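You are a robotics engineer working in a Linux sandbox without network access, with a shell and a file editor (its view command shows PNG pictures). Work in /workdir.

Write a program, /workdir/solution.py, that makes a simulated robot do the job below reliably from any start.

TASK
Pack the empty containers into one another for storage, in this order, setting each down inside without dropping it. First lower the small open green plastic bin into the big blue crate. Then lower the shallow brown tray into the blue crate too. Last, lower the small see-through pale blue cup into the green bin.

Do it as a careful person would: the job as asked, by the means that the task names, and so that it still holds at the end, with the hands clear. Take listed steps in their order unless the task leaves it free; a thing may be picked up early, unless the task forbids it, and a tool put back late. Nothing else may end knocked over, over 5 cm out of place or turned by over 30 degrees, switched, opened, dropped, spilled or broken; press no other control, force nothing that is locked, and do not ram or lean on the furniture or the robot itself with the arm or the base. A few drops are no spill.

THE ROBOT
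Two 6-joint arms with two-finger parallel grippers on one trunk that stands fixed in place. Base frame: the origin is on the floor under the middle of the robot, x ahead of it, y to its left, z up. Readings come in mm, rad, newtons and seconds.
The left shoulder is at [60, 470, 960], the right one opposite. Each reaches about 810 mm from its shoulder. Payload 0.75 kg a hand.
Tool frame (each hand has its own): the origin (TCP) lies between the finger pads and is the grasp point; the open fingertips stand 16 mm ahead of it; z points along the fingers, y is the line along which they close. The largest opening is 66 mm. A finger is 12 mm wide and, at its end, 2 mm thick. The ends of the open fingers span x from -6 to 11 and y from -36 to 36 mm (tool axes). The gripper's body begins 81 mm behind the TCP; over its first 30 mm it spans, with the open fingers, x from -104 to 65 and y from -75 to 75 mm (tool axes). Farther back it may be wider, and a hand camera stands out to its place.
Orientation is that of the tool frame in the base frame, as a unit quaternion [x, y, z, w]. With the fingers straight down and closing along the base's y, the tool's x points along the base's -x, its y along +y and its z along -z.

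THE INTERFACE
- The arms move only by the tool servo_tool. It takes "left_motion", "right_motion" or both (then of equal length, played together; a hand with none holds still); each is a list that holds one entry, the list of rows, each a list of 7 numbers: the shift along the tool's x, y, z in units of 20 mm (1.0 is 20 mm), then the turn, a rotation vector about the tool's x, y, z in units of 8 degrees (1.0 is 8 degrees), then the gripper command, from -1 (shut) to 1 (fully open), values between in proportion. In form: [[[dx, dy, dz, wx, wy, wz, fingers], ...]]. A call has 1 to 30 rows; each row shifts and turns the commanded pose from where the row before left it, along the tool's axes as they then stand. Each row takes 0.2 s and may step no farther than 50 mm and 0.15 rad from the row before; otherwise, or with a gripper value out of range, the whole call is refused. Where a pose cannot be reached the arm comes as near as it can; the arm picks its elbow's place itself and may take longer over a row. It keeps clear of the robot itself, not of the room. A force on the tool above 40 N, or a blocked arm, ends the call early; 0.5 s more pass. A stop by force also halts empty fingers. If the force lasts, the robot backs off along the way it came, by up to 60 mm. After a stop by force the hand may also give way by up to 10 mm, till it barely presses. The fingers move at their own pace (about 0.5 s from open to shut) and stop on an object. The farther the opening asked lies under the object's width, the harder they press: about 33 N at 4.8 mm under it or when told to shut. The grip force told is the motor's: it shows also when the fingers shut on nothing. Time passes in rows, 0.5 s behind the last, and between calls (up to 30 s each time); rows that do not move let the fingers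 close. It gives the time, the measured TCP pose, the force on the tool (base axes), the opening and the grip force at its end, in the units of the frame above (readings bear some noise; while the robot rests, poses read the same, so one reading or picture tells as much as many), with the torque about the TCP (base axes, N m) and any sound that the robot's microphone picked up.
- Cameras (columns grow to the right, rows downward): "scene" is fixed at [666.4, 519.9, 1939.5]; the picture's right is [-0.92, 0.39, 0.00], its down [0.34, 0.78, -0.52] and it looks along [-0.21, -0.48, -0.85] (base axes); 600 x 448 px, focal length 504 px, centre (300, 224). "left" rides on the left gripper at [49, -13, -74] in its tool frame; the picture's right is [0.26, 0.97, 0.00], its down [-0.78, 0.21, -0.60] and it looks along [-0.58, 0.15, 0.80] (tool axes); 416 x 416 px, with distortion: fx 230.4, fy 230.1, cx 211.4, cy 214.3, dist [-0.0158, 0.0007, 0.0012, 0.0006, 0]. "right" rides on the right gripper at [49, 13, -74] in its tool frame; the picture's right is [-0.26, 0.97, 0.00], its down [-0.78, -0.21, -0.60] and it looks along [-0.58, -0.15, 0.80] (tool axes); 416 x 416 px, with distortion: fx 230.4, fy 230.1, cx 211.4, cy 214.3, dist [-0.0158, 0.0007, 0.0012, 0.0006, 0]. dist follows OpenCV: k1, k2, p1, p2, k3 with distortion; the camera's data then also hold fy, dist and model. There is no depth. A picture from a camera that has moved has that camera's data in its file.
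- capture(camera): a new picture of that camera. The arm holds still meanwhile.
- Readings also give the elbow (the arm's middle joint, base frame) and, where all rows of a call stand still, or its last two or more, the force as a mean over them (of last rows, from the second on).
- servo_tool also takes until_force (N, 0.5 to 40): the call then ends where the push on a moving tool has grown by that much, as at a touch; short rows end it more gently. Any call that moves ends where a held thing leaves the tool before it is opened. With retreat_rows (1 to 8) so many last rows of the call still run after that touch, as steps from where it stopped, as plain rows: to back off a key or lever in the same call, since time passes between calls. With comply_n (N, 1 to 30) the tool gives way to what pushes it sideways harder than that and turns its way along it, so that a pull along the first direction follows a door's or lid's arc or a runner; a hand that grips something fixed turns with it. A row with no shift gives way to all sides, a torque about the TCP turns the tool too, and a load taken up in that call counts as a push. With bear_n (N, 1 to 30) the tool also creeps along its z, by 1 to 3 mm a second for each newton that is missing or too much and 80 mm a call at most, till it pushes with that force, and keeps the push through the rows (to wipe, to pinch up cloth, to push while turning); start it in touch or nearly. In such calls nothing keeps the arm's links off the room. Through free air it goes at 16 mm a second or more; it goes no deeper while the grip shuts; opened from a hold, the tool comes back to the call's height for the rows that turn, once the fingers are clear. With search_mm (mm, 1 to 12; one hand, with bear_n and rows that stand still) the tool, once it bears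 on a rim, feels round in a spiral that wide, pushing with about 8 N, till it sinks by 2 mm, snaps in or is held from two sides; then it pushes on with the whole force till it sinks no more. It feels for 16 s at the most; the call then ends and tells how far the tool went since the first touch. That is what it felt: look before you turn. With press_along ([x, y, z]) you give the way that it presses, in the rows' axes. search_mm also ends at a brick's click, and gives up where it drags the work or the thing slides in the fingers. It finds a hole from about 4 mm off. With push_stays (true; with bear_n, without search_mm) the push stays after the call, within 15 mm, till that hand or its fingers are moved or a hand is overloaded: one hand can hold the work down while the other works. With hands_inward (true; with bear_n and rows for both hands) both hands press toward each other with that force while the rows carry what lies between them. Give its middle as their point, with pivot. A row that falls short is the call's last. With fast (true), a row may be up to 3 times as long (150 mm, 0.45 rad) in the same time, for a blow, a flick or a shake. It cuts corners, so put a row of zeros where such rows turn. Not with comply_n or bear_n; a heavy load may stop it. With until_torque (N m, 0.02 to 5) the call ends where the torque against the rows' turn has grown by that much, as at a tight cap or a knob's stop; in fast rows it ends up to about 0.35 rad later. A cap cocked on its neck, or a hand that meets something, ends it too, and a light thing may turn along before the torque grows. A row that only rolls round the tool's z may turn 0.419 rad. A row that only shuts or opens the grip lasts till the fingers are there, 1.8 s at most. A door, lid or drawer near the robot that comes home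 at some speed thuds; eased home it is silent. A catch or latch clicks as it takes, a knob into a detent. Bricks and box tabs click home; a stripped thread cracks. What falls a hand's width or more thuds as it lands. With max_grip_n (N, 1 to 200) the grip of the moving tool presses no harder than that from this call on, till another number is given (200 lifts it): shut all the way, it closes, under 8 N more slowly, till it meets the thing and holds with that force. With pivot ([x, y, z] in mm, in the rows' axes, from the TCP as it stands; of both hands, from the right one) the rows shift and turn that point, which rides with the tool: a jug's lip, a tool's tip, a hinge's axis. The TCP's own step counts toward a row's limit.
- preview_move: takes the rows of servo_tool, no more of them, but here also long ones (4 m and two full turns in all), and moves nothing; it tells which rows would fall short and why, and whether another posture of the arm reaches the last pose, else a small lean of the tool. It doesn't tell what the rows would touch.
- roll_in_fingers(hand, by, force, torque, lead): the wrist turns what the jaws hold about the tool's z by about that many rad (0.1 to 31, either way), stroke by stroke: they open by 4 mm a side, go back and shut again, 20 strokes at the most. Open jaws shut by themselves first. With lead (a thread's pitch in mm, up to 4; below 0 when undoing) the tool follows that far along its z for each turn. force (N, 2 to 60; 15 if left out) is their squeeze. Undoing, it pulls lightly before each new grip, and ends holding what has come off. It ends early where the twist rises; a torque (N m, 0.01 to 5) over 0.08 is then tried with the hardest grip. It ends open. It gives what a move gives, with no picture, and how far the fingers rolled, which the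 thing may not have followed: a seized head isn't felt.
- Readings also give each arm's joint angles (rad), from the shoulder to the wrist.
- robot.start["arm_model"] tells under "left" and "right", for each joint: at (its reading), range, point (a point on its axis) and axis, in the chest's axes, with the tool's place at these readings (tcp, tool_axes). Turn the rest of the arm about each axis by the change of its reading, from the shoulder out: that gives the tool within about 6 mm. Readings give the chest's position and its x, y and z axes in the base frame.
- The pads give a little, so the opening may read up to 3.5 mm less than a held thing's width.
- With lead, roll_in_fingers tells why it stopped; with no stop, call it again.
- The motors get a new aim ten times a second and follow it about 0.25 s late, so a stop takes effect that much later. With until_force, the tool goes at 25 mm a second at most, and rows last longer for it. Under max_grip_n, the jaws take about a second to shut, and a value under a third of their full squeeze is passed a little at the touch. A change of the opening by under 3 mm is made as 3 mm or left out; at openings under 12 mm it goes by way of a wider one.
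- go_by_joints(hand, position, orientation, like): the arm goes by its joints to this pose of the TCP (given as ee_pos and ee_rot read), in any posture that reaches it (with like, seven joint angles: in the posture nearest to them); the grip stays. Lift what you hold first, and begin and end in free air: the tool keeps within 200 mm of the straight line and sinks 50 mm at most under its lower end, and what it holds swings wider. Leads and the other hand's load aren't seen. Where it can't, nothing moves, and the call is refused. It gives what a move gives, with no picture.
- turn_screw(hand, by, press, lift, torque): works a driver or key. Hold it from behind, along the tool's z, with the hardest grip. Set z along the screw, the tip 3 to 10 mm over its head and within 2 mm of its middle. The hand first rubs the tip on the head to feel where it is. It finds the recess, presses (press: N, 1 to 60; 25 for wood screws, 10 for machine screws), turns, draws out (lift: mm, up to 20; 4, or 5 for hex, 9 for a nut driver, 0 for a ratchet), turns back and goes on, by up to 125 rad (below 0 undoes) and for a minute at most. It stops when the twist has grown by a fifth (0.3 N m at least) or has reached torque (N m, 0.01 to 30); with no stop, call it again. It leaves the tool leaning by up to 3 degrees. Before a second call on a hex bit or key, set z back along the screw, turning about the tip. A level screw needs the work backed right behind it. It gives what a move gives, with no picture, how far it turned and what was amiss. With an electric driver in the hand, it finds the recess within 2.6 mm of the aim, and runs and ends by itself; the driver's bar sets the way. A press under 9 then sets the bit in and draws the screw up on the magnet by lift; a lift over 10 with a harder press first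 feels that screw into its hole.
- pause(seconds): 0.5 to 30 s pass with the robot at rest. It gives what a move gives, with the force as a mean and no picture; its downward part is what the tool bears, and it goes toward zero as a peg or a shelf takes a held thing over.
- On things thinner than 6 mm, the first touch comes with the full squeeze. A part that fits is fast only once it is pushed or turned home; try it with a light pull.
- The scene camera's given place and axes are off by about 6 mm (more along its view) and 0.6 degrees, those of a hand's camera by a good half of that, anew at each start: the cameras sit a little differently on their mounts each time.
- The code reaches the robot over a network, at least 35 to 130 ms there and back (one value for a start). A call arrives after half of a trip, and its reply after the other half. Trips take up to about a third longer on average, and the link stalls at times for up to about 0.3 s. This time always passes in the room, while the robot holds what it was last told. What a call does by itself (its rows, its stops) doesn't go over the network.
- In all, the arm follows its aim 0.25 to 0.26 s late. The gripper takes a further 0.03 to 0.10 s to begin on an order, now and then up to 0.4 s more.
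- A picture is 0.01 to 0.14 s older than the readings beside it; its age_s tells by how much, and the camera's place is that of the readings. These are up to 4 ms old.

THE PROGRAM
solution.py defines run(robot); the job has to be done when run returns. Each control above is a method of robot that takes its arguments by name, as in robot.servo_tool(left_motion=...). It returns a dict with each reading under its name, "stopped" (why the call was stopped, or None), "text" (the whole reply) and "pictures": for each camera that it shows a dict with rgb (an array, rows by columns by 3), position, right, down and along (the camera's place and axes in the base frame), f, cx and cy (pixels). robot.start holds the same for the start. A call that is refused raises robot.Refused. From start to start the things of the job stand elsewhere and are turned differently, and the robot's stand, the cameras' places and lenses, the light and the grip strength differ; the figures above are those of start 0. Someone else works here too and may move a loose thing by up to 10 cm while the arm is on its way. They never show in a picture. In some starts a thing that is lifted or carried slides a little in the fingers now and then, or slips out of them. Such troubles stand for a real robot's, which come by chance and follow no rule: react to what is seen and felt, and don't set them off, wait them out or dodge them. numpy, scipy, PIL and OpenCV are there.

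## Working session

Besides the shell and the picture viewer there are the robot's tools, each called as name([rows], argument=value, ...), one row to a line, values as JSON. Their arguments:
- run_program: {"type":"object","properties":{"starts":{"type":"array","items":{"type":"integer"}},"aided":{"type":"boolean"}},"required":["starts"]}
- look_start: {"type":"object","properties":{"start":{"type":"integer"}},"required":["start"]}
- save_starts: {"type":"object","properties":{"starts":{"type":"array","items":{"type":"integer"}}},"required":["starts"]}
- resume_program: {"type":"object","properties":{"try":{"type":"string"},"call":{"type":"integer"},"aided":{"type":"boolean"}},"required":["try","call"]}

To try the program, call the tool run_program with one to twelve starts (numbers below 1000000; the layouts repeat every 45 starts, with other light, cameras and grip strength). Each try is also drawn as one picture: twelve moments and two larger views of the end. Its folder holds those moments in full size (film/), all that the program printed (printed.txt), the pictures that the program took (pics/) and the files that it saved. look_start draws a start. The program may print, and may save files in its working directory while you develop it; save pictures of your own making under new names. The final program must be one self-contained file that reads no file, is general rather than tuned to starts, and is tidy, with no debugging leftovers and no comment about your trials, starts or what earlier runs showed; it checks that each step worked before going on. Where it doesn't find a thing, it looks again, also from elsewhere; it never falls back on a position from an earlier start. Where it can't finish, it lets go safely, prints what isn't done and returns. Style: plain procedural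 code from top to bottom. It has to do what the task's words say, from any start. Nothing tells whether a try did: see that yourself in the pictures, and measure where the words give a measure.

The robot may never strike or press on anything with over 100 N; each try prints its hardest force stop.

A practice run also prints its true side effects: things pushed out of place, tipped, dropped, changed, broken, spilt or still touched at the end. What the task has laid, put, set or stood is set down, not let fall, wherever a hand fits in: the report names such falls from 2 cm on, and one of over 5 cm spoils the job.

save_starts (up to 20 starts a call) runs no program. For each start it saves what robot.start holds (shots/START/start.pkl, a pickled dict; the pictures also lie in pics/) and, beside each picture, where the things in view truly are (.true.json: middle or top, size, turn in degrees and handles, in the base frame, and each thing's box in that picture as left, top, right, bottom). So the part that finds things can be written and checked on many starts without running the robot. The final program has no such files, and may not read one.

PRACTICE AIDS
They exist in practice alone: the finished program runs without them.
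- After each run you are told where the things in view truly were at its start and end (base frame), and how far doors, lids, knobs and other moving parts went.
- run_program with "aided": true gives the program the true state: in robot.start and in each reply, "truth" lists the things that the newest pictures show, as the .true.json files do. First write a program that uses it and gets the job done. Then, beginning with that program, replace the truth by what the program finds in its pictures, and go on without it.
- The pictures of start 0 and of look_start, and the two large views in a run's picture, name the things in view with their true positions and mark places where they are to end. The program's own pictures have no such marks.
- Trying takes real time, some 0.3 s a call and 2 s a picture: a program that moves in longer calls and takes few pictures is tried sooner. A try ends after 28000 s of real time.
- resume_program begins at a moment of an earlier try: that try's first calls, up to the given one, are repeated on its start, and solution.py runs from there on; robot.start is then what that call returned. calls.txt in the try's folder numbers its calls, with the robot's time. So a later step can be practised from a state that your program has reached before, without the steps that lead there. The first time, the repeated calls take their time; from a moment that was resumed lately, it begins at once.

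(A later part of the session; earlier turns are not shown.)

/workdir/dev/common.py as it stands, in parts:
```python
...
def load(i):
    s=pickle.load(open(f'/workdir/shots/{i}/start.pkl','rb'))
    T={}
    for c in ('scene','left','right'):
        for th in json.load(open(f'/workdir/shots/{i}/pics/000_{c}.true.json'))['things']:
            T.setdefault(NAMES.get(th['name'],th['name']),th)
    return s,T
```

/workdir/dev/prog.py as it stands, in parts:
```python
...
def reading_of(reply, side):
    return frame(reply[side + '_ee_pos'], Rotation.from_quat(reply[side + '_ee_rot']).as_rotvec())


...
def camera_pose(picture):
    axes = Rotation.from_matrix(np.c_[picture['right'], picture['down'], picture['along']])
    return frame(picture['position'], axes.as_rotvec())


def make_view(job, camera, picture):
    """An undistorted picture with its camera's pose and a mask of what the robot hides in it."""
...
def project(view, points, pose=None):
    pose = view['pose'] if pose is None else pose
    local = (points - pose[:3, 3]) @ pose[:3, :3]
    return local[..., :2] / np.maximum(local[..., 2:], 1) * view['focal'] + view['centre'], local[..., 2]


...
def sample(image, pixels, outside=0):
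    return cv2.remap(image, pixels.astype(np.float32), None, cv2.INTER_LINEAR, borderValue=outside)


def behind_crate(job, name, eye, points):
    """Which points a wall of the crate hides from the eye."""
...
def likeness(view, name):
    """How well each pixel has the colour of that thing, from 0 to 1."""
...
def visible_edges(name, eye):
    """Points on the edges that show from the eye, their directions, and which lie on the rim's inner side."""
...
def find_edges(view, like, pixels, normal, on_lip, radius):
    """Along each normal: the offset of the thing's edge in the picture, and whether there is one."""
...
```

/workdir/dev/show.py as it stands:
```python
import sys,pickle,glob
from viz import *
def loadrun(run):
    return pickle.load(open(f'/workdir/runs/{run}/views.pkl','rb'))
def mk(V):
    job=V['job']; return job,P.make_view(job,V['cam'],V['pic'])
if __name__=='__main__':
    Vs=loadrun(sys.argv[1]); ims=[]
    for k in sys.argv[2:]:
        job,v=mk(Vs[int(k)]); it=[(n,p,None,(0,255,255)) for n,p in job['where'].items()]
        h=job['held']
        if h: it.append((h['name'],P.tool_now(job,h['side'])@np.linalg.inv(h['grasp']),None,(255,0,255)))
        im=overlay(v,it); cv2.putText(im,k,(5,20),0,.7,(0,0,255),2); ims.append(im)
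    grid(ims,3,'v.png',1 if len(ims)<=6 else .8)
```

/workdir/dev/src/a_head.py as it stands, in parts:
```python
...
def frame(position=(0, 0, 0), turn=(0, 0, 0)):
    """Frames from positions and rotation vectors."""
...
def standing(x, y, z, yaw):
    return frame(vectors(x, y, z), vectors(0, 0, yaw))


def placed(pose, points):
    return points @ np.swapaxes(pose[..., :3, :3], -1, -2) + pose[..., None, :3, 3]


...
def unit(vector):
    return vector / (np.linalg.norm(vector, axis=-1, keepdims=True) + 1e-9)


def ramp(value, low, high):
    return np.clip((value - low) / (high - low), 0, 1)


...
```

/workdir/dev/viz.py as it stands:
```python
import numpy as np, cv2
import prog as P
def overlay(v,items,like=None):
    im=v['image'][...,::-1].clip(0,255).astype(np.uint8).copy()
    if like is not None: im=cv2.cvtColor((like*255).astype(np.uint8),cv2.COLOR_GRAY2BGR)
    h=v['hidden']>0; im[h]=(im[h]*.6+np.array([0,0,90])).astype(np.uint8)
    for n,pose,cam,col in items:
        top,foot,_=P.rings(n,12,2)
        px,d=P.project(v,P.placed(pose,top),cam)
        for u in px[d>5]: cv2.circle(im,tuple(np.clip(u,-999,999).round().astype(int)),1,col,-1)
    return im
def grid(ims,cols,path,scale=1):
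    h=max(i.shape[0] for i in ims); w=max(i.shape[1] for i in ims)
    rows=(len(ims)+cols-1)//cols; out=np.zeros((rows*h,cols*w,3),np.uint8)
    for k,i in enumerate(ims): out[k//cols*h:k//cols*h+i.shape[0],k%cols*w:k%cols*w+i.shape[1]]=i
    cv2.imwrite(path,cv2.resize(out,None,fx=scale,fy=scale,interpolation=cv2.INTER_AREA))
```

```bash
cd /workdir/dev; cat > t9.py <<'E'
# collect edge measurements of true things in hand views
import sys,glob,os
from show import *
def tpose(t): return P.standing(*t['centre'][:2],t['foot_top_z'][0],np.radians(t['yaw']))
data={}
for d in sorted(glob.glob('/workdir/runs/00[789]_*')):
    run=os.path.basename(d); Vs=loadrun(run); rows=[]
    for k,V in enumerate(Vs):
        if V['cam']=='scene': continue
        job,v=mk(V); meas=[]
        for name,t in V['truth'].items():
            if name not in P.SHAPES or name=='cup' or (job['held'] and job['held']['name']==name) or t['tilt']>2: continue
            pose=tpose(t); like=P.likeness(v,name)
            best=None
            for radii in ((30,20,12,8,5,3,3),(12,8,5,3,3),(45,30,20,12,8,5,3,3)):
                r=P.fit(job,v,name,like,pose,np.r_[[15]*3,[.05]*3,.01,.01,.01,1e-4,1e-4,1e-4],radii)
                if r and (best is None or r['count']>best['count']): best=r
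            r=best
            if r is None or r['share']<.7 or r['count']<22: continue
            cam=r['camera']
            pts,dr,lip=P.visible_edges(name,(np.linalg.inv(pose)@cam)[:3,3])
            W=P.placed(pose,pts); px,dep=P.project(v,W,cam); nr=P.unit(P.project(v,P.placed(pose,pts+dr/2),cam)[0]-px)[:,::-1]*(-1,1)
            seen=(dep>25)&(P.sample(v['hidden'],px[None],1)[0]==0)&~P.behind_crate(job,name,cam[:3,3],W)
            off,f=P.find_edges(v,like,px[seen],nr[seen],lip[seen],3)
            f&=np.abs(off)<2
            meas.append(dict(name=name,W=W[seen][f],n=nr[seen][f],t=(px[seen]+off[:,None]*nr[seen])[f],pose=pose,cam=cam,share=r['share']))
        if meas: rows.append(dict(k=k,side=V['cam'],q=np.array(job['reply'][V['cam']+'_joint angles']),reading=v['reading'],mount=job['mount'][V['cam']],f=v['focal'],c=v['centre'],meas=meas,held=job['held']))
    data[run]=rows
    print(run,[(r['k'],r['side'][0],[(m['name'],len(m['W'])) for m in r['meas']]) for r in rows])
pickle.dump(data,open('meas.pkl','wb'))
E
python3 t9.py | tr -d "'" | cut -c1-700
```

```text
007_start1 [(1, l, [(crate, 48)]), (2, l, [(crate, 36)]), (3, l, [(tray, 84)]), (4, r, [(crate, 37)]), (5, r, [(crate, 39)]), (6, r, [(bin, 27)]), (7, r, [(bin, 91)]), (8, r, [(bin, 34)])]
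008_start1 [(1, l, [(crate, 47)]), (2, l, [(crate, 34)]), (3, l, [(tray, 84)]), (4, r, [(crate, 36)]), (5, r, [(crate, 40)]), (6, r, [(bin, 27)]), (7, r, [(bin, 91)]), (8, r, [(bin, 35)]), (13, l, [(bin, 79), (crate, 33)]), (14, l, [(tray, 82)]), (15, l, [(tray, 38)]), (20, l, [(bin, 41), (tray, 92)]), (25, r, [(bin, 23), (tray, 87)]), (27, l, [(bin, 76), (crate, 33), (tray, 80)])]
009_start2 [(1, l, [(crate, 40)]), (2, l, [(crate, 33)]), (4, l, [(tray, 51)]), (5, l, [(tray, 68)]), (6, l, [(tray, 93)]), (7, r, [(crate, 37)]), (8, r, [(crate, 34)]), (10, r, [(bin, 24)]), (11, r, [(bin, 31)]), (12, r, [(bin, 77)]), (13, r, [(bin, 43), (crate, 28)]), (14, r, [(bin, 83)]), (15, r, [(bin, 44)]), (16, r, [(bin, 82)]), (17, r, [(bin, 42)]), (18, r, [(bin, 83)]), (19, r, [(bin, 40)]), (20, r, [(bin, 83)]), (21, r, [(bin, 43)]), (22, r, [(bin, 82)]), (23, r, [(bin, 44), (crate, 29)])]
009_start23 [(1, l, [(crate, 45)]), (2, l, [(bin, 33), (crate, 58)]), (3, l, [(tray, 86)]), (4, r, [(crate, 30)]), (5, r, [(crate, 28)]), (6, r, [(bin, 36)]), (7, r, [(bin, 86)]), (8, r, [(bin, 30)]), (9, r, [(bin, 85)]), (10, r, [(bin, 56)]), (15, r, [(bin, 85)]), (16, r, [(tray, 84)]), (17, r, [(tray, 30)]), (18, r, [(tray, 94)]), (19, r, [(tray, 40)]), (22, r, [(bin, 41)]), (24, r, [(bin, 92), (crate, 26), (tray, 77)])]
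009_start3 [(1, l, [(crate, 55)]), (2, l, [(crate, 41)]), (3, l, [(tray, 85)]), (4, r, [(crate, 45)]), (5, r, [(crate, 38)]), (7, r, [(bin, 83)]), (8, r, [(bin, 36), (crate, 34)]), (13, r, [(bin, 81), (crate, 26)]), (14, l, [(tray, 80)]), (15, l, [(tray, 52)]), (20, r, [(bin, 64), (crate, 32), (tray, 78)])]
009_start5 [(1, l, [(crate, 53)]), (2, l, [(crate, 36)]), (4, l, [(tray, 56)]), (5, l, [(tray, 96)]), (6, r, [(crate, 45)]), (7, r, [(crate, 36)]), (9, r, [(bin, 82)]), (10, r, [(bin, 46)]), (11, r, [(bin, 74)]), (12, r, [(bin, 33)]), (17, r, [(bin, 87), (crate, 24)]), (18, l, [(tray, 96)]), (19, l, [(tray, 51)]), (24, l, [(bin, 31), (tray, 95)]), (28, r, [(crate, 34)]), (32, r, [(crate, 30)]), (34, r, [(crate, 39)]), (36, r, [(crate, 36)])]
009_start7 [(1, l, [(crate, 50)]), (2, l, [(crate, 33)]), (4, l, [(tray, 33)]), (5, l, [(tray, 80)]), (6, r, [(crate, 45)]), (7, r, [(crate, 36)]), (9, r, [(bin, 80)]), (10, r, [(bin, 56), (crate, 48)]), (11, r, [(bin, 82)]), (12, r, [(bin, 56), (crate, 42)]), (13, r, [(bin, 81)]), (14, r, [(bin, 65), (crate, 56)]), (19, r, [(bin, 83), (crate, 26)]), (20, l, [(tray, 80)]), (21, l, [(tray, 44)]), (24, l, [(bin, 43)]), (26, l, [(bin, 80), (crate, 36), (tray, 84)]), (28, r, [(crate, 32)]), (31, r, [(bin, 26), (tray, 25)]), (33, r, [(bin, 80), (crate, 25), (tray, 33)])]
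009_start9 [(1, l, [(crate, 60)]), (2, l, [(crate, 34)]), (4, l, [(tray, 82)]), (5, r, [(crate, 64)]), (6, r, [(crate, 43)]), (8, r, [(bin, 85)]), (9, r, [(bin, 35)]), (10, r, [(bin, 88)]), (11, r, [(bin, 28)]), (16, r, [(bin, 80), (crate, 27)]), (17, l, [(tray, 81)]), (18, l, [(crate, 46), (tray, 37)]), (21, l, [(bin, 66)]), (23, l, [(bin, 25), (crate, 23), (tray, 96)]), (28, r, [(bin, 23), (tray, 68)]), (30, r, [(bin, 70), (crate, 23)])]
```

```bash
cd /workdir/dev; cat > t10.py <<'E'
import pickle,numpy as np,prog as P
from scipy.optimize import least_squares
np.set_printoptions(precision=1,suppress=True,linewidth=200)
data=pickle.load(open('meas.pkl','rb'))
s=pickle.load(open('/workdir/shots/1/start.pkl','rb'))
def axes(side,q):
    m=s['arm_model'][side]; T=P.frame((0,0,960)); out=[]
    for i in (0,1,3,4,5,6):
        p=np.array(m['point'][i]);a=np.array(m['axis'][i])
        out.append((P.placed(T,p[None])[0],T[:3,:3]@a))
        T=T@P.frame(p)@P.frame(turn=a*(q[i]-m['at'][i]))@P.frame(-p)
    return out
def torque(side,r):
    ax=axes(side,r['q']); el=ax[2][0]; w=ax[4][0]; sh=ax[1][0]; tcp=r['reading'][:3,3]
    masses=[(1,(sh+el)/2,0.8),(2,el+(w-el)*.5,.9),(5,w+(tcp-w)*.45,.8)]
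    return np.array([sum(np.cross(c-p,[0,0,-9.81*m])@a/1000 for j,c,m in masses if j>=i) for i,(p,a) in enumerate(ax)])
def jtool(r,dq):
    T=np.eye(4)
    for (p,a),d in zip(r['ax'],dq): T=T@P.frame(p)@P.frame(turn=a*d)@P.frame(-p)
    return T@r['reading']
def res(r,cam,dp):
    out=[]
    for m in r['meas']:
        W=m['W']+dp.get(m['name'],0)
        l=(W-cam[:3,3])@cam[:3,:3]; px=l[:,:2]/l[:,2:]*r['f']+r['c']
        out.append(((px-m['t'])*m['n']).sum(1)*l[:,2]/r['f'])   # mm
    return np.hstack(out)
MODELS={
 'const':(np.r_[[15]*3,[.06]*3],lambda r,x:P.frame(x[:3])@r['reading']@P.frame(turn=x[3:6])@r['mount']),
 'joint':(np.r_[[.06]*6],lambda r,x:jtool(r,x)@r['mount']),
 'joint+m':(np.r_[[.06]*6,[3.5]*3,[.006]*3],lambda r,x:jtool(r,x[:6])@r['mount']@P.frame(x[6:9],x[9:12])),
 'j+m+sag':(np.r_[[.06]*6,[3.5]*3,[.006]*3,.01,.01,.03,.03],lambda r,x:jtool(r,x[:6]+r['tau']*np.r_[0,x[12:16],0])@r['mount']@P.frame(x[6:9],x[9:12])),
}
if __name__=='__main__':
  for run,rows in data.items():
    for side in P.SIDES:
        R=[r for r in rows if r['side']==side]
        if len(R)<6: continue
        for r in R: r['ax']=axes(side,r['q']); r['tau']=torque(side,r)
        print(run,side,len(R))
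        for name,(sp,f) in MODELS.items():
            o=least_squares(lambda u:np.r_[np.hstack([res(r,f(r,u*sp),{})/2 for r in R]),u],np.zeros(len(sp)),loss='soft_l1')
            x=o.x*sp; e=[np.sqrt((res(r,f(r,x),{})**2).mean()) for r in R]
            print(f'   {name:8s} rms {np.mean(e):.1f} max {np.max(e):.1f}',np.where(sp<1,np.degrees(x),x))
E
python3 t10.py
```

```text
008_start1 left 8
   const    rms 2.6 max 5.4 [ 5.2  2.5  3.4 -3.4  3.   1.7]
   joint    rms 1.9 max 4.0 [ 0.1  0.4 -0.1 -2.8  1.1 -1.8]
   joint+m  rms 1.4 max 2.4 [ 0.2 -0.4  1.3 -4.  -0.7 -1.7 -2.   5.1 -2.1  2.1 -0.8 -0.2]
   j+m+sag  rms 0.9 max 1.2 [ -0.1   2.6  -3.   -3.1   0.2  -2.2  -0.2   1.7  -9.1   1.5   0.1   0.1  -0.2   0.6 -10.8  -2. ]
008_start1 right 6
   const    rms 2.6 max 4.6 [-2.1 -1.4  1.2 -0.3  2.1  1.5]
   joint    rms 1.3 max 2.0 [-0.9  0.9 -1.3  1.7  2.1  0.2]
   joint+m  rms 0.7 max 1.2 [-0.7  0.4  0.2  1.2  0.7  0.2  0.3  5.4 -5.2  0.4  0.2  0.1]
   j+m+sag  rms 0.7 max 1.1 [-0.6  0.4  0.5  1.3  0.8  0.3 -0.6  4.2 -3.5  0.4  0.2  0.2 -0.  -0.1 -1.1  0.6]
009_start2 right 16
   const    rms 5.4 max 18.5 [-8.3 30.8 -9.4  4.8 -0.8  3.4]
   joint    rms 3.8 max 6.1 [-1.1  0.5 -0.4  3.9 -0.3  1.5]
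   joint+m  rms 1.0 max 3.0 [-2.1  0.5 -1.2  4.1  1.4  2.   0.4 -2.6 13.5 -0.6  0.9  0.4]
   j+m+sag  rms 1.0 max 2.8 [-2.1  1.2 -0.2  4.1  1.7  1.9  0.7  0.2 10.9 -0.6  0.9  0.4 -0.  -0.4 -0.2 -0.8]
009_start23 right 14
   const    rms 4.3 max 16.0 [-3.3 -3.5  6.3  1.6  0.1  1.3]
   joint    rms 2.1 max 5.2 [ 1.2 -0.6  0.1 -2.9  0.4  0.8]
   joint+m  rms 1.2 max 1.7 [ 1.1 -0.6  0.8 -3.2 -0.5  0.8  0.5  1.8 -5.6  0.3  0.3  0.2]
   j+m+sag  rms 1.0 max 1.7 [ 1.2 -0.3 -2.7 -3.5  0.3  0.9  0.4  2.3 -4.9  0.4  0.5  0.3 -0.   0.8  1.4 -1.3]
009_start3 right 6
   const    rms 2.3 max 5.8 [-2.8  1.  -2.2 -1.8  0.3 -3.1]
   joint    rms 1.3 max 1.7 [-0.2 -0.1  0.5  1.5  0.1 -3.6]
   joint+m  rms 1.0 max 1.7 [-0.5  0.2 -0.1  1.2  0.4 -3.7  1.9 -2.7  0.2  0.1  0.5  0.2]
   j+m+sag  rms 1.0 max 1.7 [-0.5  0.2  0.6  1.1 -0.  -3.7  2.2 -3.6 -0.1  0.4  0.5  0.2 -0.  -0.2 -1.6  0.4]
009_start5 left 7
   const    rms 1.9 max 4.0 [ 1.7  2.   0.8 -1.9  1.2  0.1]
   joint    rms 1.8 max 5.4 [ 0.6  0.6 -0.9 -2.   1.2  0.8]
   joint+m  rms 1.2 max 2.8 [ 0.3  0.9 -1.4 -1.2  1.4  0.2  2.2  5.7  0.   0.8  0.3  0.2]
   j+m+sag  rms 0.8 max 1.3 [  0.3   3.7   1.7  -1.3   1.    0.    2.1   8.4 -11.4  -0.1   0.    0.   -0.3  -0.7   7.   -2.1]
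009_start5 right 11
   const    rms 3.0 max 5.7 [ 2.8  1.4 -5.5  3.1  0.9  1.2]
   joint    rms 0.9 max 1.4 [ 0.8  0.3 -0.  -2.4 -0.1  3.5]
   joint+m  rms 0.7 max 1.0 [ 0.6  0.2  0.1 -2.5 -0.2  3.6  1.6  1.7 -0.4  0.3  0.1  0.1]
   j+m+sag  rms 0.7 max 0.9 [ 0.6 -0.  -0.4 -2.6 -0.7  3.5  1.4  1.9 -1.2  0.8  0.1  0.1  0.   0.2 -3.6 -0.3]
009_start7 left 8
   const    rms 3.2 max 5.9 [ 2.2  0.3  3.  -1.6 -1.6 -1.2]
   joint    rms 2.0 max 4.4 [ 1.7 -1.1  1.4 -2.8 -2.3  2.4]
   joint+m  rms 1.1 max 2.0 [ 1.5 -0.8 -0.2 -2.  -0.9  2.5  4.  -1.3  6.2  0.2  0.2  0.1]
   j+m+sag  rms 0.8 max 1.8 [ 1.7 -0.7  0.7 -2.2 -1.4  2.5  2.1  0.9  1.6 -0.1  0.3  0.1  0.  -0.   2.4 -0.8]
009_start7 right 12
   const    rms 6.0 max 17.9 [ 5.4 -0.7  1.3 -1.5 -0.6 -1.2]
   joint    rms 3.3 max 14.2 [ 0.8 -0.7  1.  -0.8 -1.7 -0.4]
   joint+m  rms 2.4 max 10.3 [ 0.6  0.2 -1.6 -1.3  0.   0.2  5.1 -8.   2.1 -0.1  0.2  0.1]
   j+m+sag  rms 2.0 max 5.6 [ 0.7 -1.1 -3.5 -0.5  0.5  0.4  1.3 -6.1  5.1 -1.   0.   0.   0.1  0.7  6.3 -0.3]
009_start9 left 7
   const    rms 2.6 max 5.0 [ 3.6 -3.1 -2.5 -0.1 -0.3 -2.2]
   joint    rms 2.5 max 4.9 [ 0.4  1.3 -1.7 -0.4  0.5  2.8]
   joint+m  rms 0.9 max 2.5 [ 0.   0.2 -0.8 -0.2  0.9  2.1 -1.8  1.3  9.1 -0.  -0.2 -0.2]
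   j+m+sag  rms 0.8 max 2.4 [-0.1  0.5 -1.3 -0.1  1.1  2.1 -2.3  2.5  8.3 -0.2 -0.1 -0.1 -0.   0.1  1.  -0.7]
009_start9 right 9
   const    rms 1.2 max 2.5 [-2.4  1.4  2.  -0.6 -2.3  1.9]
   joint    rms 1.4 max 2.6 [ 0.1 -0.8  0.7  0.6 -1.3  1.8]
   joint+m  rms 1.0 max 1.9 [ 0.2 -0.4  0.   0.3 -0.7  2.  -2.4 -3.6 -0.3 -0.8  0.7  0.4]
   j+m+sag  rms 0.8 max 1.6 [ 0.2 -1.6  1.5  0.5 -1.8  2.  -2.8 -0.5 -1.1 -0.2  0.5  0.4  0.1 -0.1 -0.2 -0.2]
```

```bash
cd /workdir/dev; cat > t11.py <<'E'
from show import *
ims=[]
for run in ['009_start2','009_start23','009_start3','009_start5','009_start7','009_start9']:
    Vs=loadrun(run); L=[]
    for V in Vs:
        if V['cam']=='right' and V['job']['reply']['right_finger_gap']>65:
            job,v=mk(V); L.append(v['image'])
    im=np.max(L[:4],0)[...,::-1].astype(np.uint8).copy()
    for s in(-1,1):
        px,_=P.project(v,P.placed(v['tool'],np.array([(x,s*33,16.) for x in(-6,0,11)])))
        for u in px: cv2.circle(im,tuple(u.round().astype(int)),1,(0,0,255),-1)
    cv2.putText(im,run,(5,20),0,.6,(0,0,255),1)
    ims.append(im)
grid(ims,3,'v.png',1.2)
E
python3 t11.py
```

```text
(no output)
```

View /workdir/dev/v.png

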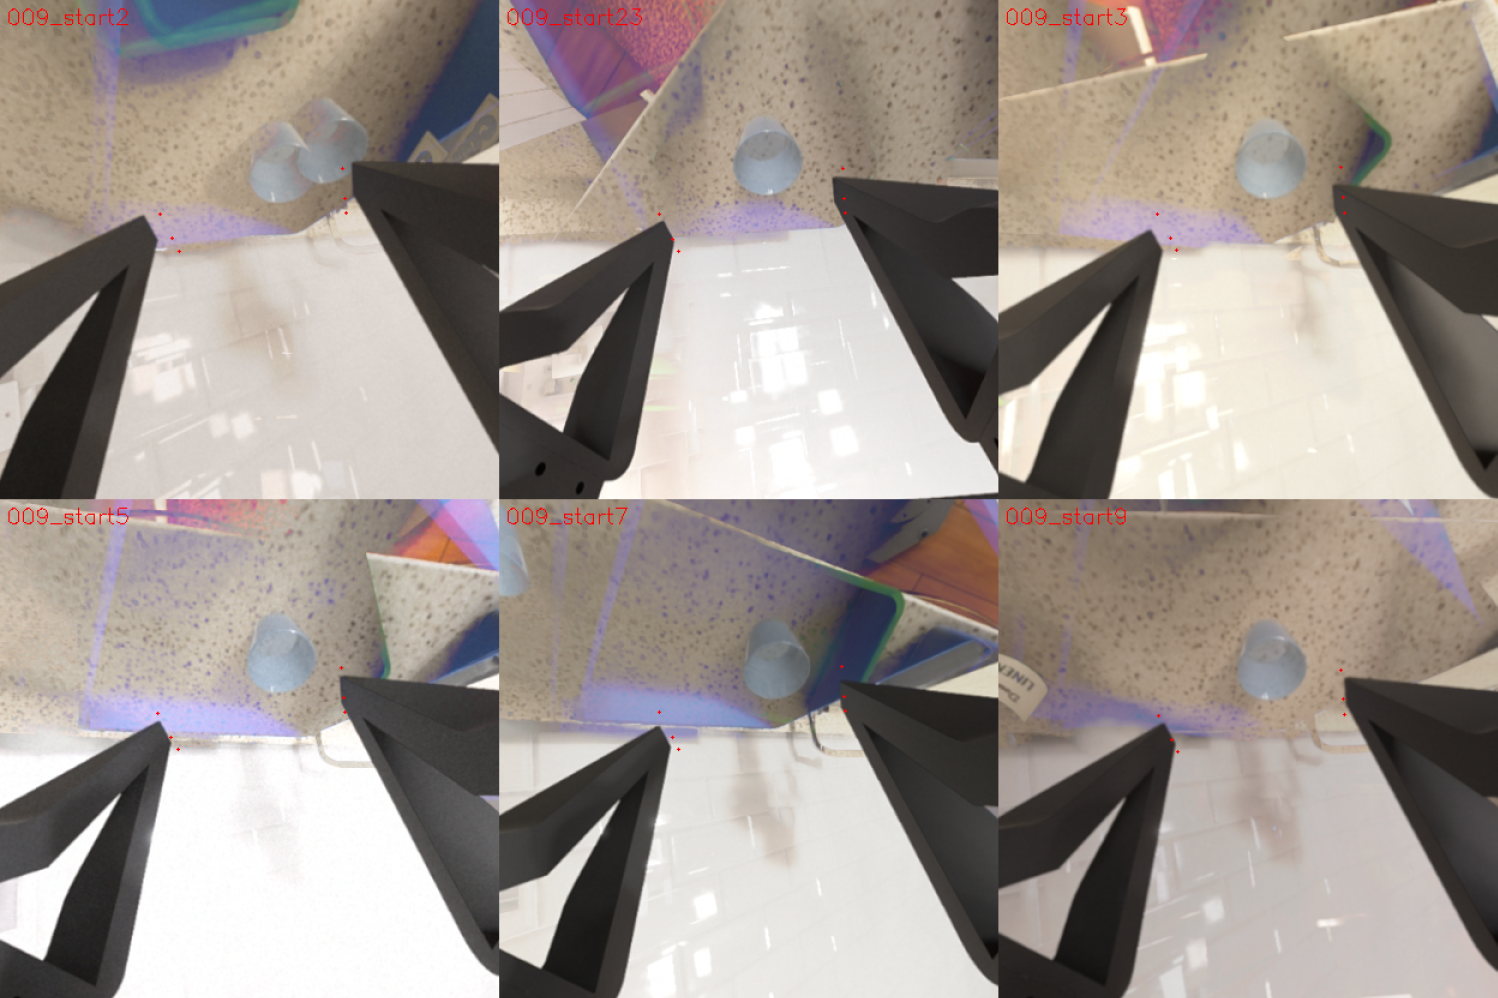

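```bash
cd /workdir/dev; cat > t12.py <<'E'
from show import *
from scipy.optimize import least_squares
np.set_printoptions(precision=2,suppress=True,linewidth=200)
Vw=[]
def base(s):
    return dict(reply=s,where={},held=None,bias={d:(np.zeros(3),np.zeros(3)) for d in P.SIDES},mount={d:np.linalg.inv(P.reading_of(s,d))@P.camera_pose(s['pictures'][d]) for d in P.SIDES})
for st in range(35):
    s=pickle.load(open(f'/workdir/shots/{st}/start.pkl','rb')); job=base(s)
    for d in P.SIDES:
        v=P.make_view(job,d,s['pictures'][d]); v['hidden'][:]=0; v['pose']=job['mount'][d]; v['st']=st; v['side']=d; Vw.append(v)
def model(g):
    w0,k1,w1,k2,t0,m=g; s=np.linspace(3,28,8); P_=[];D=[]
    for sg in(-1,1):
        P_+= [np.c_[-w0-k1*s,sg*33+0*s,16-s],np.c_[np.linspace(-w0+2,w1-2,4),[sg*33]*4,[16]*4],np.c_[w1+k2*s,sg*(33+t0+m*s),16-s]]
        D+=[sg*np.tile([k1,0,1],(8,1)),sg*np.tile([1,0,0],(4,1)),sg*np.tile([k2,sg*m,-1],(8,1))]
    return np.vstack(P_),-np.vstack(D)
def cam(v,x): return P.frame(x[:3])@v['pose']@P.frame(turn=x[3:])
SP=np.r_[5,5,6,.005,.005,.005]
def fitv(v,g,radii):
    like=P.ramp(v['image'].max(-1),110,60).astype(np.float32); pts,D=model(g); x=v.get('x',np.zeros(6))
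    for r in radii:
        px,_=P.project(v,pts,cam(v,x)); n=P.unit(P.project(v,pts+D*.3,cam(v,x))[0]-px)[:,::-1]*(1,-1)
        off,f=P.find_edges(v,like,px,n,np.zeros(len(px),bool),r); t=px+off[:,None]*n
        x=least_squares(lambda u:np.r_[(((P.project(v,pts,cam(v,u*SP))[0]-t)*n).sum(1))[f],u],x/SP,loss='soft_l1').x*SP
    v.update(x=x,t=t,n=n,f=f&(np.abs(off)<2))
g=np.array([5,.3,6,.3,2,.4])
v=Vw[1]; pts,D=model(g); px,_=P.project(v,pts); n=P.unit(P.project(v,pts+D*.3)[0]-px)[:,::-1]*(1,-1); print(px[[0,9,15,20,29,35]],n[[0,9,15,20,29,35]])
for it in range(6):
    for v in Vw: fitv(v,g,(20,12,6,3) if it<3 else (5,3))
    good=[v for v in Vw if v['f'].sum()>(20 if it<2 else 32)]
    def R(z):
        pts,_=model(z[:6])
        return np.hstack([np.r_[(((P.project(v,pts,cam(v,z[6+6*i:12+6*i]*SP))[0]-v['t'])*v['n']).sum(1))[v['f']],z[6+6*i:12+6*i]] for i,v in enumerate(good)])
    o=least_squares(R,np.r_[g,np.hstack([v['x']/SP for v in good])],max_nfev=6); g=o.x[:6]
    X=o.x[6:].reshape(-1,6)*SP
    for v,x in zip(good,X): v['x']=x
    print(it,len(good),g,'rms',np.sqrt((o.fun**2).mean()),'mean',X.mean(0)[:3],'sd',X.std(0)[:3],np.degrees(X.std(0)[3:]))
for v in Vw:
    if v['st'] in(2,23,3,5,7,9,1): print(v['st'],v['side'],v['f'].sum(),v['x'][:3]@v['pose'][:3,:3])
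ims=[]
for v in Vw[:12]:
    im=v['image'][...,::-1].astype(np.uint8).copy()
    for u in P.project(v,model(g)[0],cam(v,v['x']))[0]: cv2.circle(im,tuple(u.round().astype(int)),1,(0,0,255),-1)
    ims.append(im[90:320])
grid(ims,4,'v.png',1)
E
time python3 t12.py
```

```text
[[147.04 212.77]
 [143.81 200.27]
 [106.91 201.27]
 [289.73 180.86]
 [287.07 166.88]
 [317.53 150.99]] [[-0.99 -0.12]
 [-0.89  0.46]
 [ 0.41  0.91]
 [ 0.93 -0.37]
 [ 1.   -0.07]
 [ 0.    1.  ]]Traceback (most recent call last):
  File "/workdir/dev/t12.py", line 34, in <module>
    o=least_squares(R,np.r_[g,np.hstack([v['x']/SP for v in good])],max_nfev=6); g=o.x[:6]
                              ~~~~~~~~~^^^^^^^^^^^^^^^^^^^^^^^^^^^
    return _nx.concatenate(arrs, 1, dtype=dtype, casting=casting)
           ~~~~~~~~~~~~~~~^^^^^^^^^^^^^^^^^^^^^^^^^^^^^^^^^^^^^^^
ValueError: need at least one array to concatenate

real	0m1.858s
user	0m1.706s
sys	0m0.298s
```

View /workdir/dev/v.png

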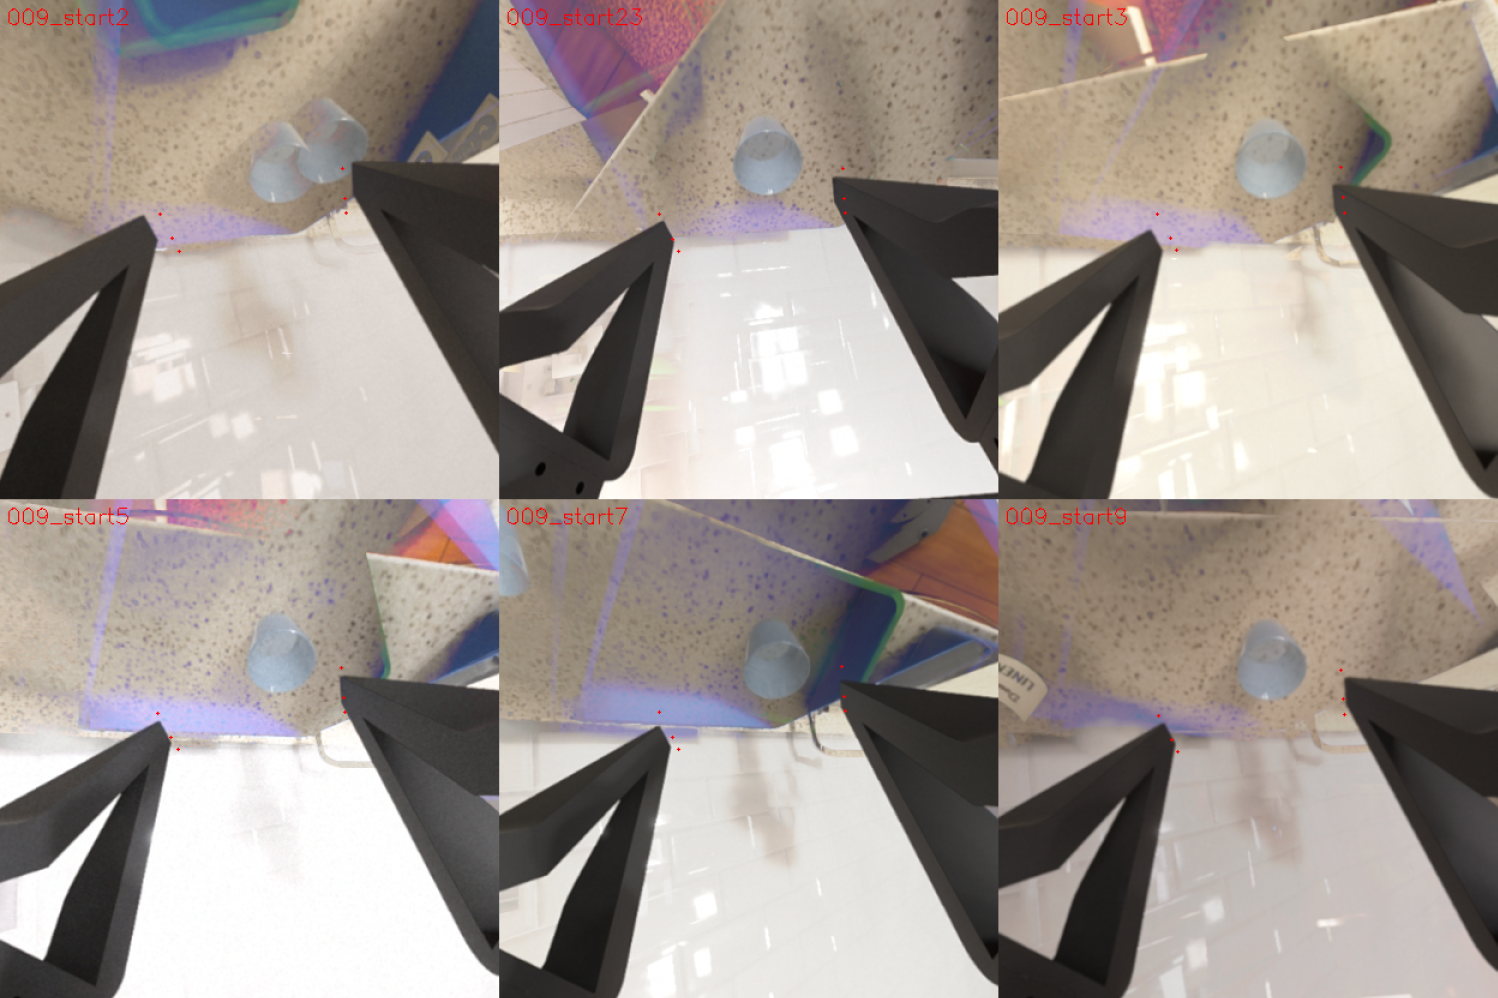

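```bash
cd /workdir/dev; sed -i 's/return np.vstack(P_),-np.vstack(D)/return np.vstack(P_),np.vstack(D)/' t12.py; time python3 t12.py 2>&1 | tail -22
```

```text
 [-1.    0.07]
 [-0.   -1.  ]]
0 15 [3.5  0.21 7.28 0.31 6.71 0.11] rms 0.843522864296018 mean [ 0.   -0.46  0.52] sd [2.34 2.53 4.28] [0.18 0.1  0.54]
1 65 [2.03 0.2  7.43 0.24 6.76 0.31] rms 1.0026006705305917 mean [0.   0.24 1.09] sd [3.27 2.4  4.71] [0.16 0.33 1.15]
2 24 [1.82 0.19 8.3  0.22 0.05 0.38] rms 0.4111214493583586 mean [ 0.    0.63 -1.18] sd [2.51 2.24 3.09] [0.06 0.1  0.26]
3 40 [ 1.47  0.17  9.14  0.23 -1.16  0.34] rms 0.47911927795567877 mean [-0.    0.65 -0.36] sd [2.95 2.14 3.56] [0.07 0.17 0.42]
4 42 [ 1.51  0.17  9.21  0.23 -1.83  0.38] rms 0.5028525283000866 mean [ 0.    0.69 -0.4 ] sd [2.94 2.12 3.47] [0.08 0.18 0.45]
5 43 [ 1.51  0.17  8.83  0.24 -0.43  0.32] rms 0.5004568047853207 mean [ 0.    0.73 -0.4 ] sd [3.   2.11 3.63] [0.09 0.18 0.45]
1 left 33 [ 2.41  0.74 -1.8 ]
1 right 32 [-0.54  1.52 -2.  ]
2 left 33 [0.08 1.46 7.02]
2 right 33 [ 1.27 -0.27 12.84]
3 left 22 [ 0.77 -0.54 -2.88]
3 right 20 [ 2.86 -3.16  1.63]
5 left 33 [ 1.3   2.73 -0.17]
5 right 28 [-0.16 -0.42  0.01]
7 left 35 [3.51 0.68 0.69]
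7 right 37 [ 0.41 -2.18 -0.25]
9 left 36 [-1.32  2.21  7.6 ]
9 right 31 [-1.43 -0.09 -0.09]
23 left 39 [ 2.46 -0.13 -0.47]
23 right 34 [ 0.99  1.48 -6.15]
real	0m15.806s
user	0m19.442s
sys	0m0.152s
```

View /workdir/dev/v.png

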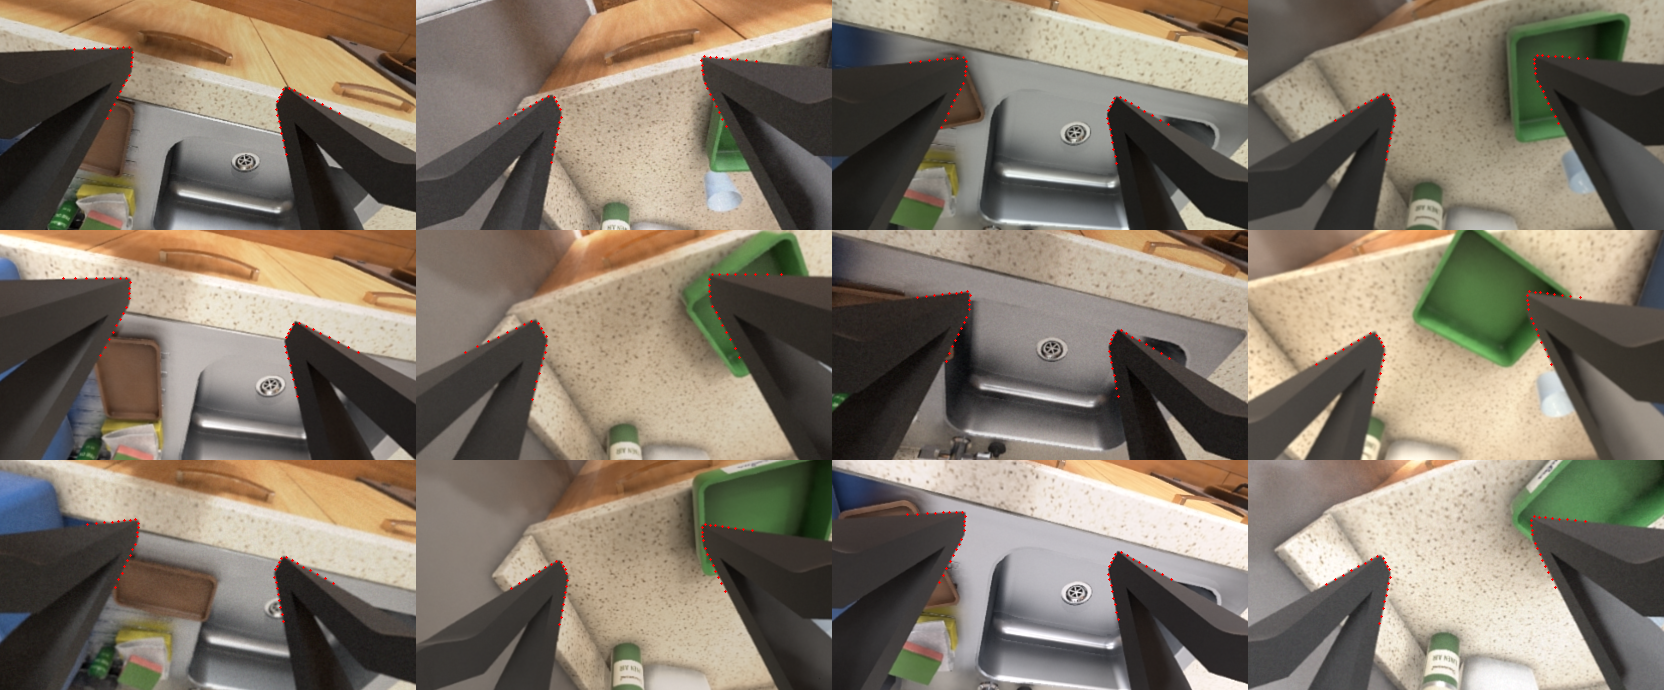

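```bash
cd /workdir/runs; f(){ grep -n -B$3 -A$4 -m1 "$2" $1/dev.txt | sed -E 's/ rot \[[^]]*\]//; s/ +/ /g' | cut -c1-150; echo; }; f 009_start9 "passed its limit" 12 8; f 009_start5 "fingers 0 -> 0.0" 14 9; f 009_start23 "fingers 0 -> 0.0" 14 10;  grep -n "passed its limit" 009_start7/dev.txt | cut -c1-150
```

```text
35-#17 view8 right 
36- bin n85 s1.00 st0.3 ev85 [ 374.5 -385.5 913.3] est-true [-3.3 -0.9 4.3] yaw -1
37- bias [-5. 0.7 4.8] [-0.7 -2.1 2.3]
38-PLAN bin right cost 6 tilt 21 grasp [ 79. -10. 35.] goal [529.2 -38.3 916.9] clear 28/34
39-== pick bin
40-#18 t26.5 r to [ 341. -313. 1120.] err [-3.8 0.6 -0.5] F [12. 6. 10.] gap 66.0 
41-#19 t27.9 r to [ 341. -313. 1029.] err [1.3 2.1 7.9] F [4. 2. 8.] gap 66.0 
42-#20 view9 right 
43- bin n33 s0.97 st0.1 ev32 [ 372.6 -387. 911.7] est-true [-4.2 2.7 2.8] yaw -1
44- bias [-5. 0.7 4.8] [-0.7 -2.1 2.3]
45-#21 t29.5 r to [ 339. -315. 982.] err [-0.2 -0.6 2. ] F [1. 2. 8.] gap 40.0 
46-#22 t30.7 r to [ 339. -315. 970.] err [3. 0.7 9.5] F [-1. -1. 23.] gap 39.8 
47:#23 t32.1 r to [ 339. -315. 965.] err [ 5.6 2.2 13.5] F [-0. -0. 6.] gap 40.0 stopped in row 3 (right hand): the force on the tool passed its limit
48-== locate bin
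49-#24 t33.4 r to [ 344. -313. 1014.] err [ -1.7 -0.7 -10.5] F [ -0. 1. -10.] gap 66.0 
50-#25 t35.4 r to [ 344. -313. 1121.] err [-0.8 -2.4 5. ] F [ -3. -2. -11.] gap 66.0 
51-#26 t37.1 r to [ 345. -408. 1140.] err [-2. 2. 3.5] F [-14. -1. -13.] gap 66.0 
52-#27 view10 right 
53- bin n88 s0.99 st0.2 ev86 [ 380.4 -423.5 913.2] est-true [-3.4 -0.8 4.3] yaw -1
54- bias [-5. 0.7 4.8] [-0.7 -2.1 2.3]
55-PLAN bin right cost 6 tilt 21 grasp [ 79. -10. 35.] goal [524.2 -38.6 916.9] clear 30/33

41- bias [ 0.2 -0. 0.2] [1.9 0.5 2.3]
42-PLAN bin right cost 2 tilt 15 grasp [79. 10. 35.] goal [519. -24.6 916.7] clear 32/36
43-== pick bin
44-#20 t27.6 r to [ 323. -273. 1119.] err [-2.8 0.1 -0.2] F [12. 6. 9.] gap 65.9 
45-#21 t28.9 r to [ 323. -273. 1026.] err [-1.5 0.2 4.3] F [7. 7. 5.] gap 65.9 
46-#22 view10 right 
47- bin n44 s0.92 st0.4 ev38 [ 376.4 -335. 910.2] est-true [-3.6 1.5 1.6] yaw -1
48- bias [ 0.2 -0. 0.2] [2.2 0.4 2.2]
49-#23 t30.6 r to [ 325. -274. 980.] err [0.7 0.4 5.8] F [-0. 2. 7.] gap 40.0 
50-#24 t31.7 r to [ 325. -274. 972.] err [ 0.5 -0.5 -0.9] F [0. 0. 7.] gap 40.0 
51-#25 t32.9 r to [ 325. -274. 958.] err [1.1 0. 0.2] F [0. 0. 7.] gap 40.0 
52-#26 t33.8 r to [ 326. -274. 952.] err [-0.4 0.4 0.8] F [ 0. -0. 7.] gap 40.0 
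53-#27 t34.8 r to [ 325. -274. 947.] err [ 0.2 0.1 -0.6] F [1. 0. 8.] gap 40.0 
54- touch at None
55:#28 fingers 0 -> 0.0
56-#29 fingers 22.0 -> 22.0
57-== locate bin
58-#30 t38.0 r to [ 325. -274. 980.] err [ -2.4 -1.5 -13.3] F [ 2. 1. -9.] gap 65.9 
59-#31 t41.1 r to [ 325. -274. 1119.] err [-1.6 -0.9 5.1] F [ -4. -4. -10.] gap 65.9 
60-#32 t42.8 r to [ 351. -360. 1140.] err [-2.2 -0.3 4.8] F [-11. -2. -11.] gap 65.9 
61-#33 view11 right 
62- bin n74 s1.00 st0.3 ev74 [ 440.7 -409. 910.4] est-true [-1.3 3.5 1.7] yaw 2
63- bias [ 0.2 -0. 0.3] [2.4 0.5 2.2]
64-PLAN bin right cost 2 tilt 21 grasp [79. 0. 35.] goal [513.5 -19.5 916.7] clear 31/49

94-PLAN tray right cost 99 tilt 27 grasp [-33.3 49. 22. ] goal [ 459. -281.2 915. ] clear 31/34
95-== pick tray
96-#54 t84.0 r to [ 352. 26. 1124.] err [1.4 0.5 2.9] F [-0. -2. 5.] gap 65.7 
97-#55 t86.2 r to [ 402. 43. 1020.] err [-2.3 2.3 -5.1] F [-20. -23. -9.] gap 65.7 
98-#56 view17 right 
99- tray n31 s1.00 st0.7 ev31 [497.2 71. 915.6] est-true [-8.2 7.2 4.2] yaw -1
100- bias [-6.3 -1.6 2.4] [ 0.6 0.3 -1.3]
101-#57 t88.3 r to [432. 43. 973.] err [-1.4 2.1 2.1] F [-11. -11. -0.] gap 31.7 
102-#58 t90.0 r to [450. 28. 961.] err [ 0.3 0.6 -14.3] F [16. 16. 4.] gap 31.7 
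103-#59 t91.0 r to [450. 28. 940.] err [1. 0.3 0.7] F [22. 22. 6.] gap 31.7 
104-#60 t92.1 r to [451. 28. 935.] err [ 0. -0.2 5.8] F [-3. -1. -2.] gap 31.7 
105-#61 t93.0 r to [451. 28. 935.] err [ 0.2 -0.1 5.8] F [17. 18. 11.] gap 31.5 
106-#62 t93.8 r to [452. 28. 952.] err [-0.7 -1.4 -0.5] F [-23. -21. -6.] gap 31.7 
107- touch at 3.1146858830027213
108:#63 fingers 0 -> 0.0
109-#64 fingers 22.0 -> 22.0
110-== locate tray
111-#65 t97.2 r to [439. 40. 988.] err [ 2.8 -1. -21.7] F [ 3. 1. -5.] gap 65.9 
112-#66 t100.5 r to [ 393. 49. 1126.] err [-3. -0.2 0.1] F [17. 20. 9.] gap 65.9 
113-#67 t102.5 r to [ 413. -53. 1140.] err [-0.2 0.7 -3.1] F [ 0. -1. -8.] gap 65.9 
114-#68 view18 right 
115- tray n93 s0.98 st0.3 ev90 [495.9 66.5 911.6] est-true [-10.5 1.6 0.2] yaw 1
116- bias [-6.3 -1.6 2.4] [ 0.8 0.2 -1.4]
117-PLAN tray right cost 90 tilt 27 grasp [-33.3 49. 22. ] goal [ 459.1 -282.1 915. ] clear 31/34
118-== pick tray
```

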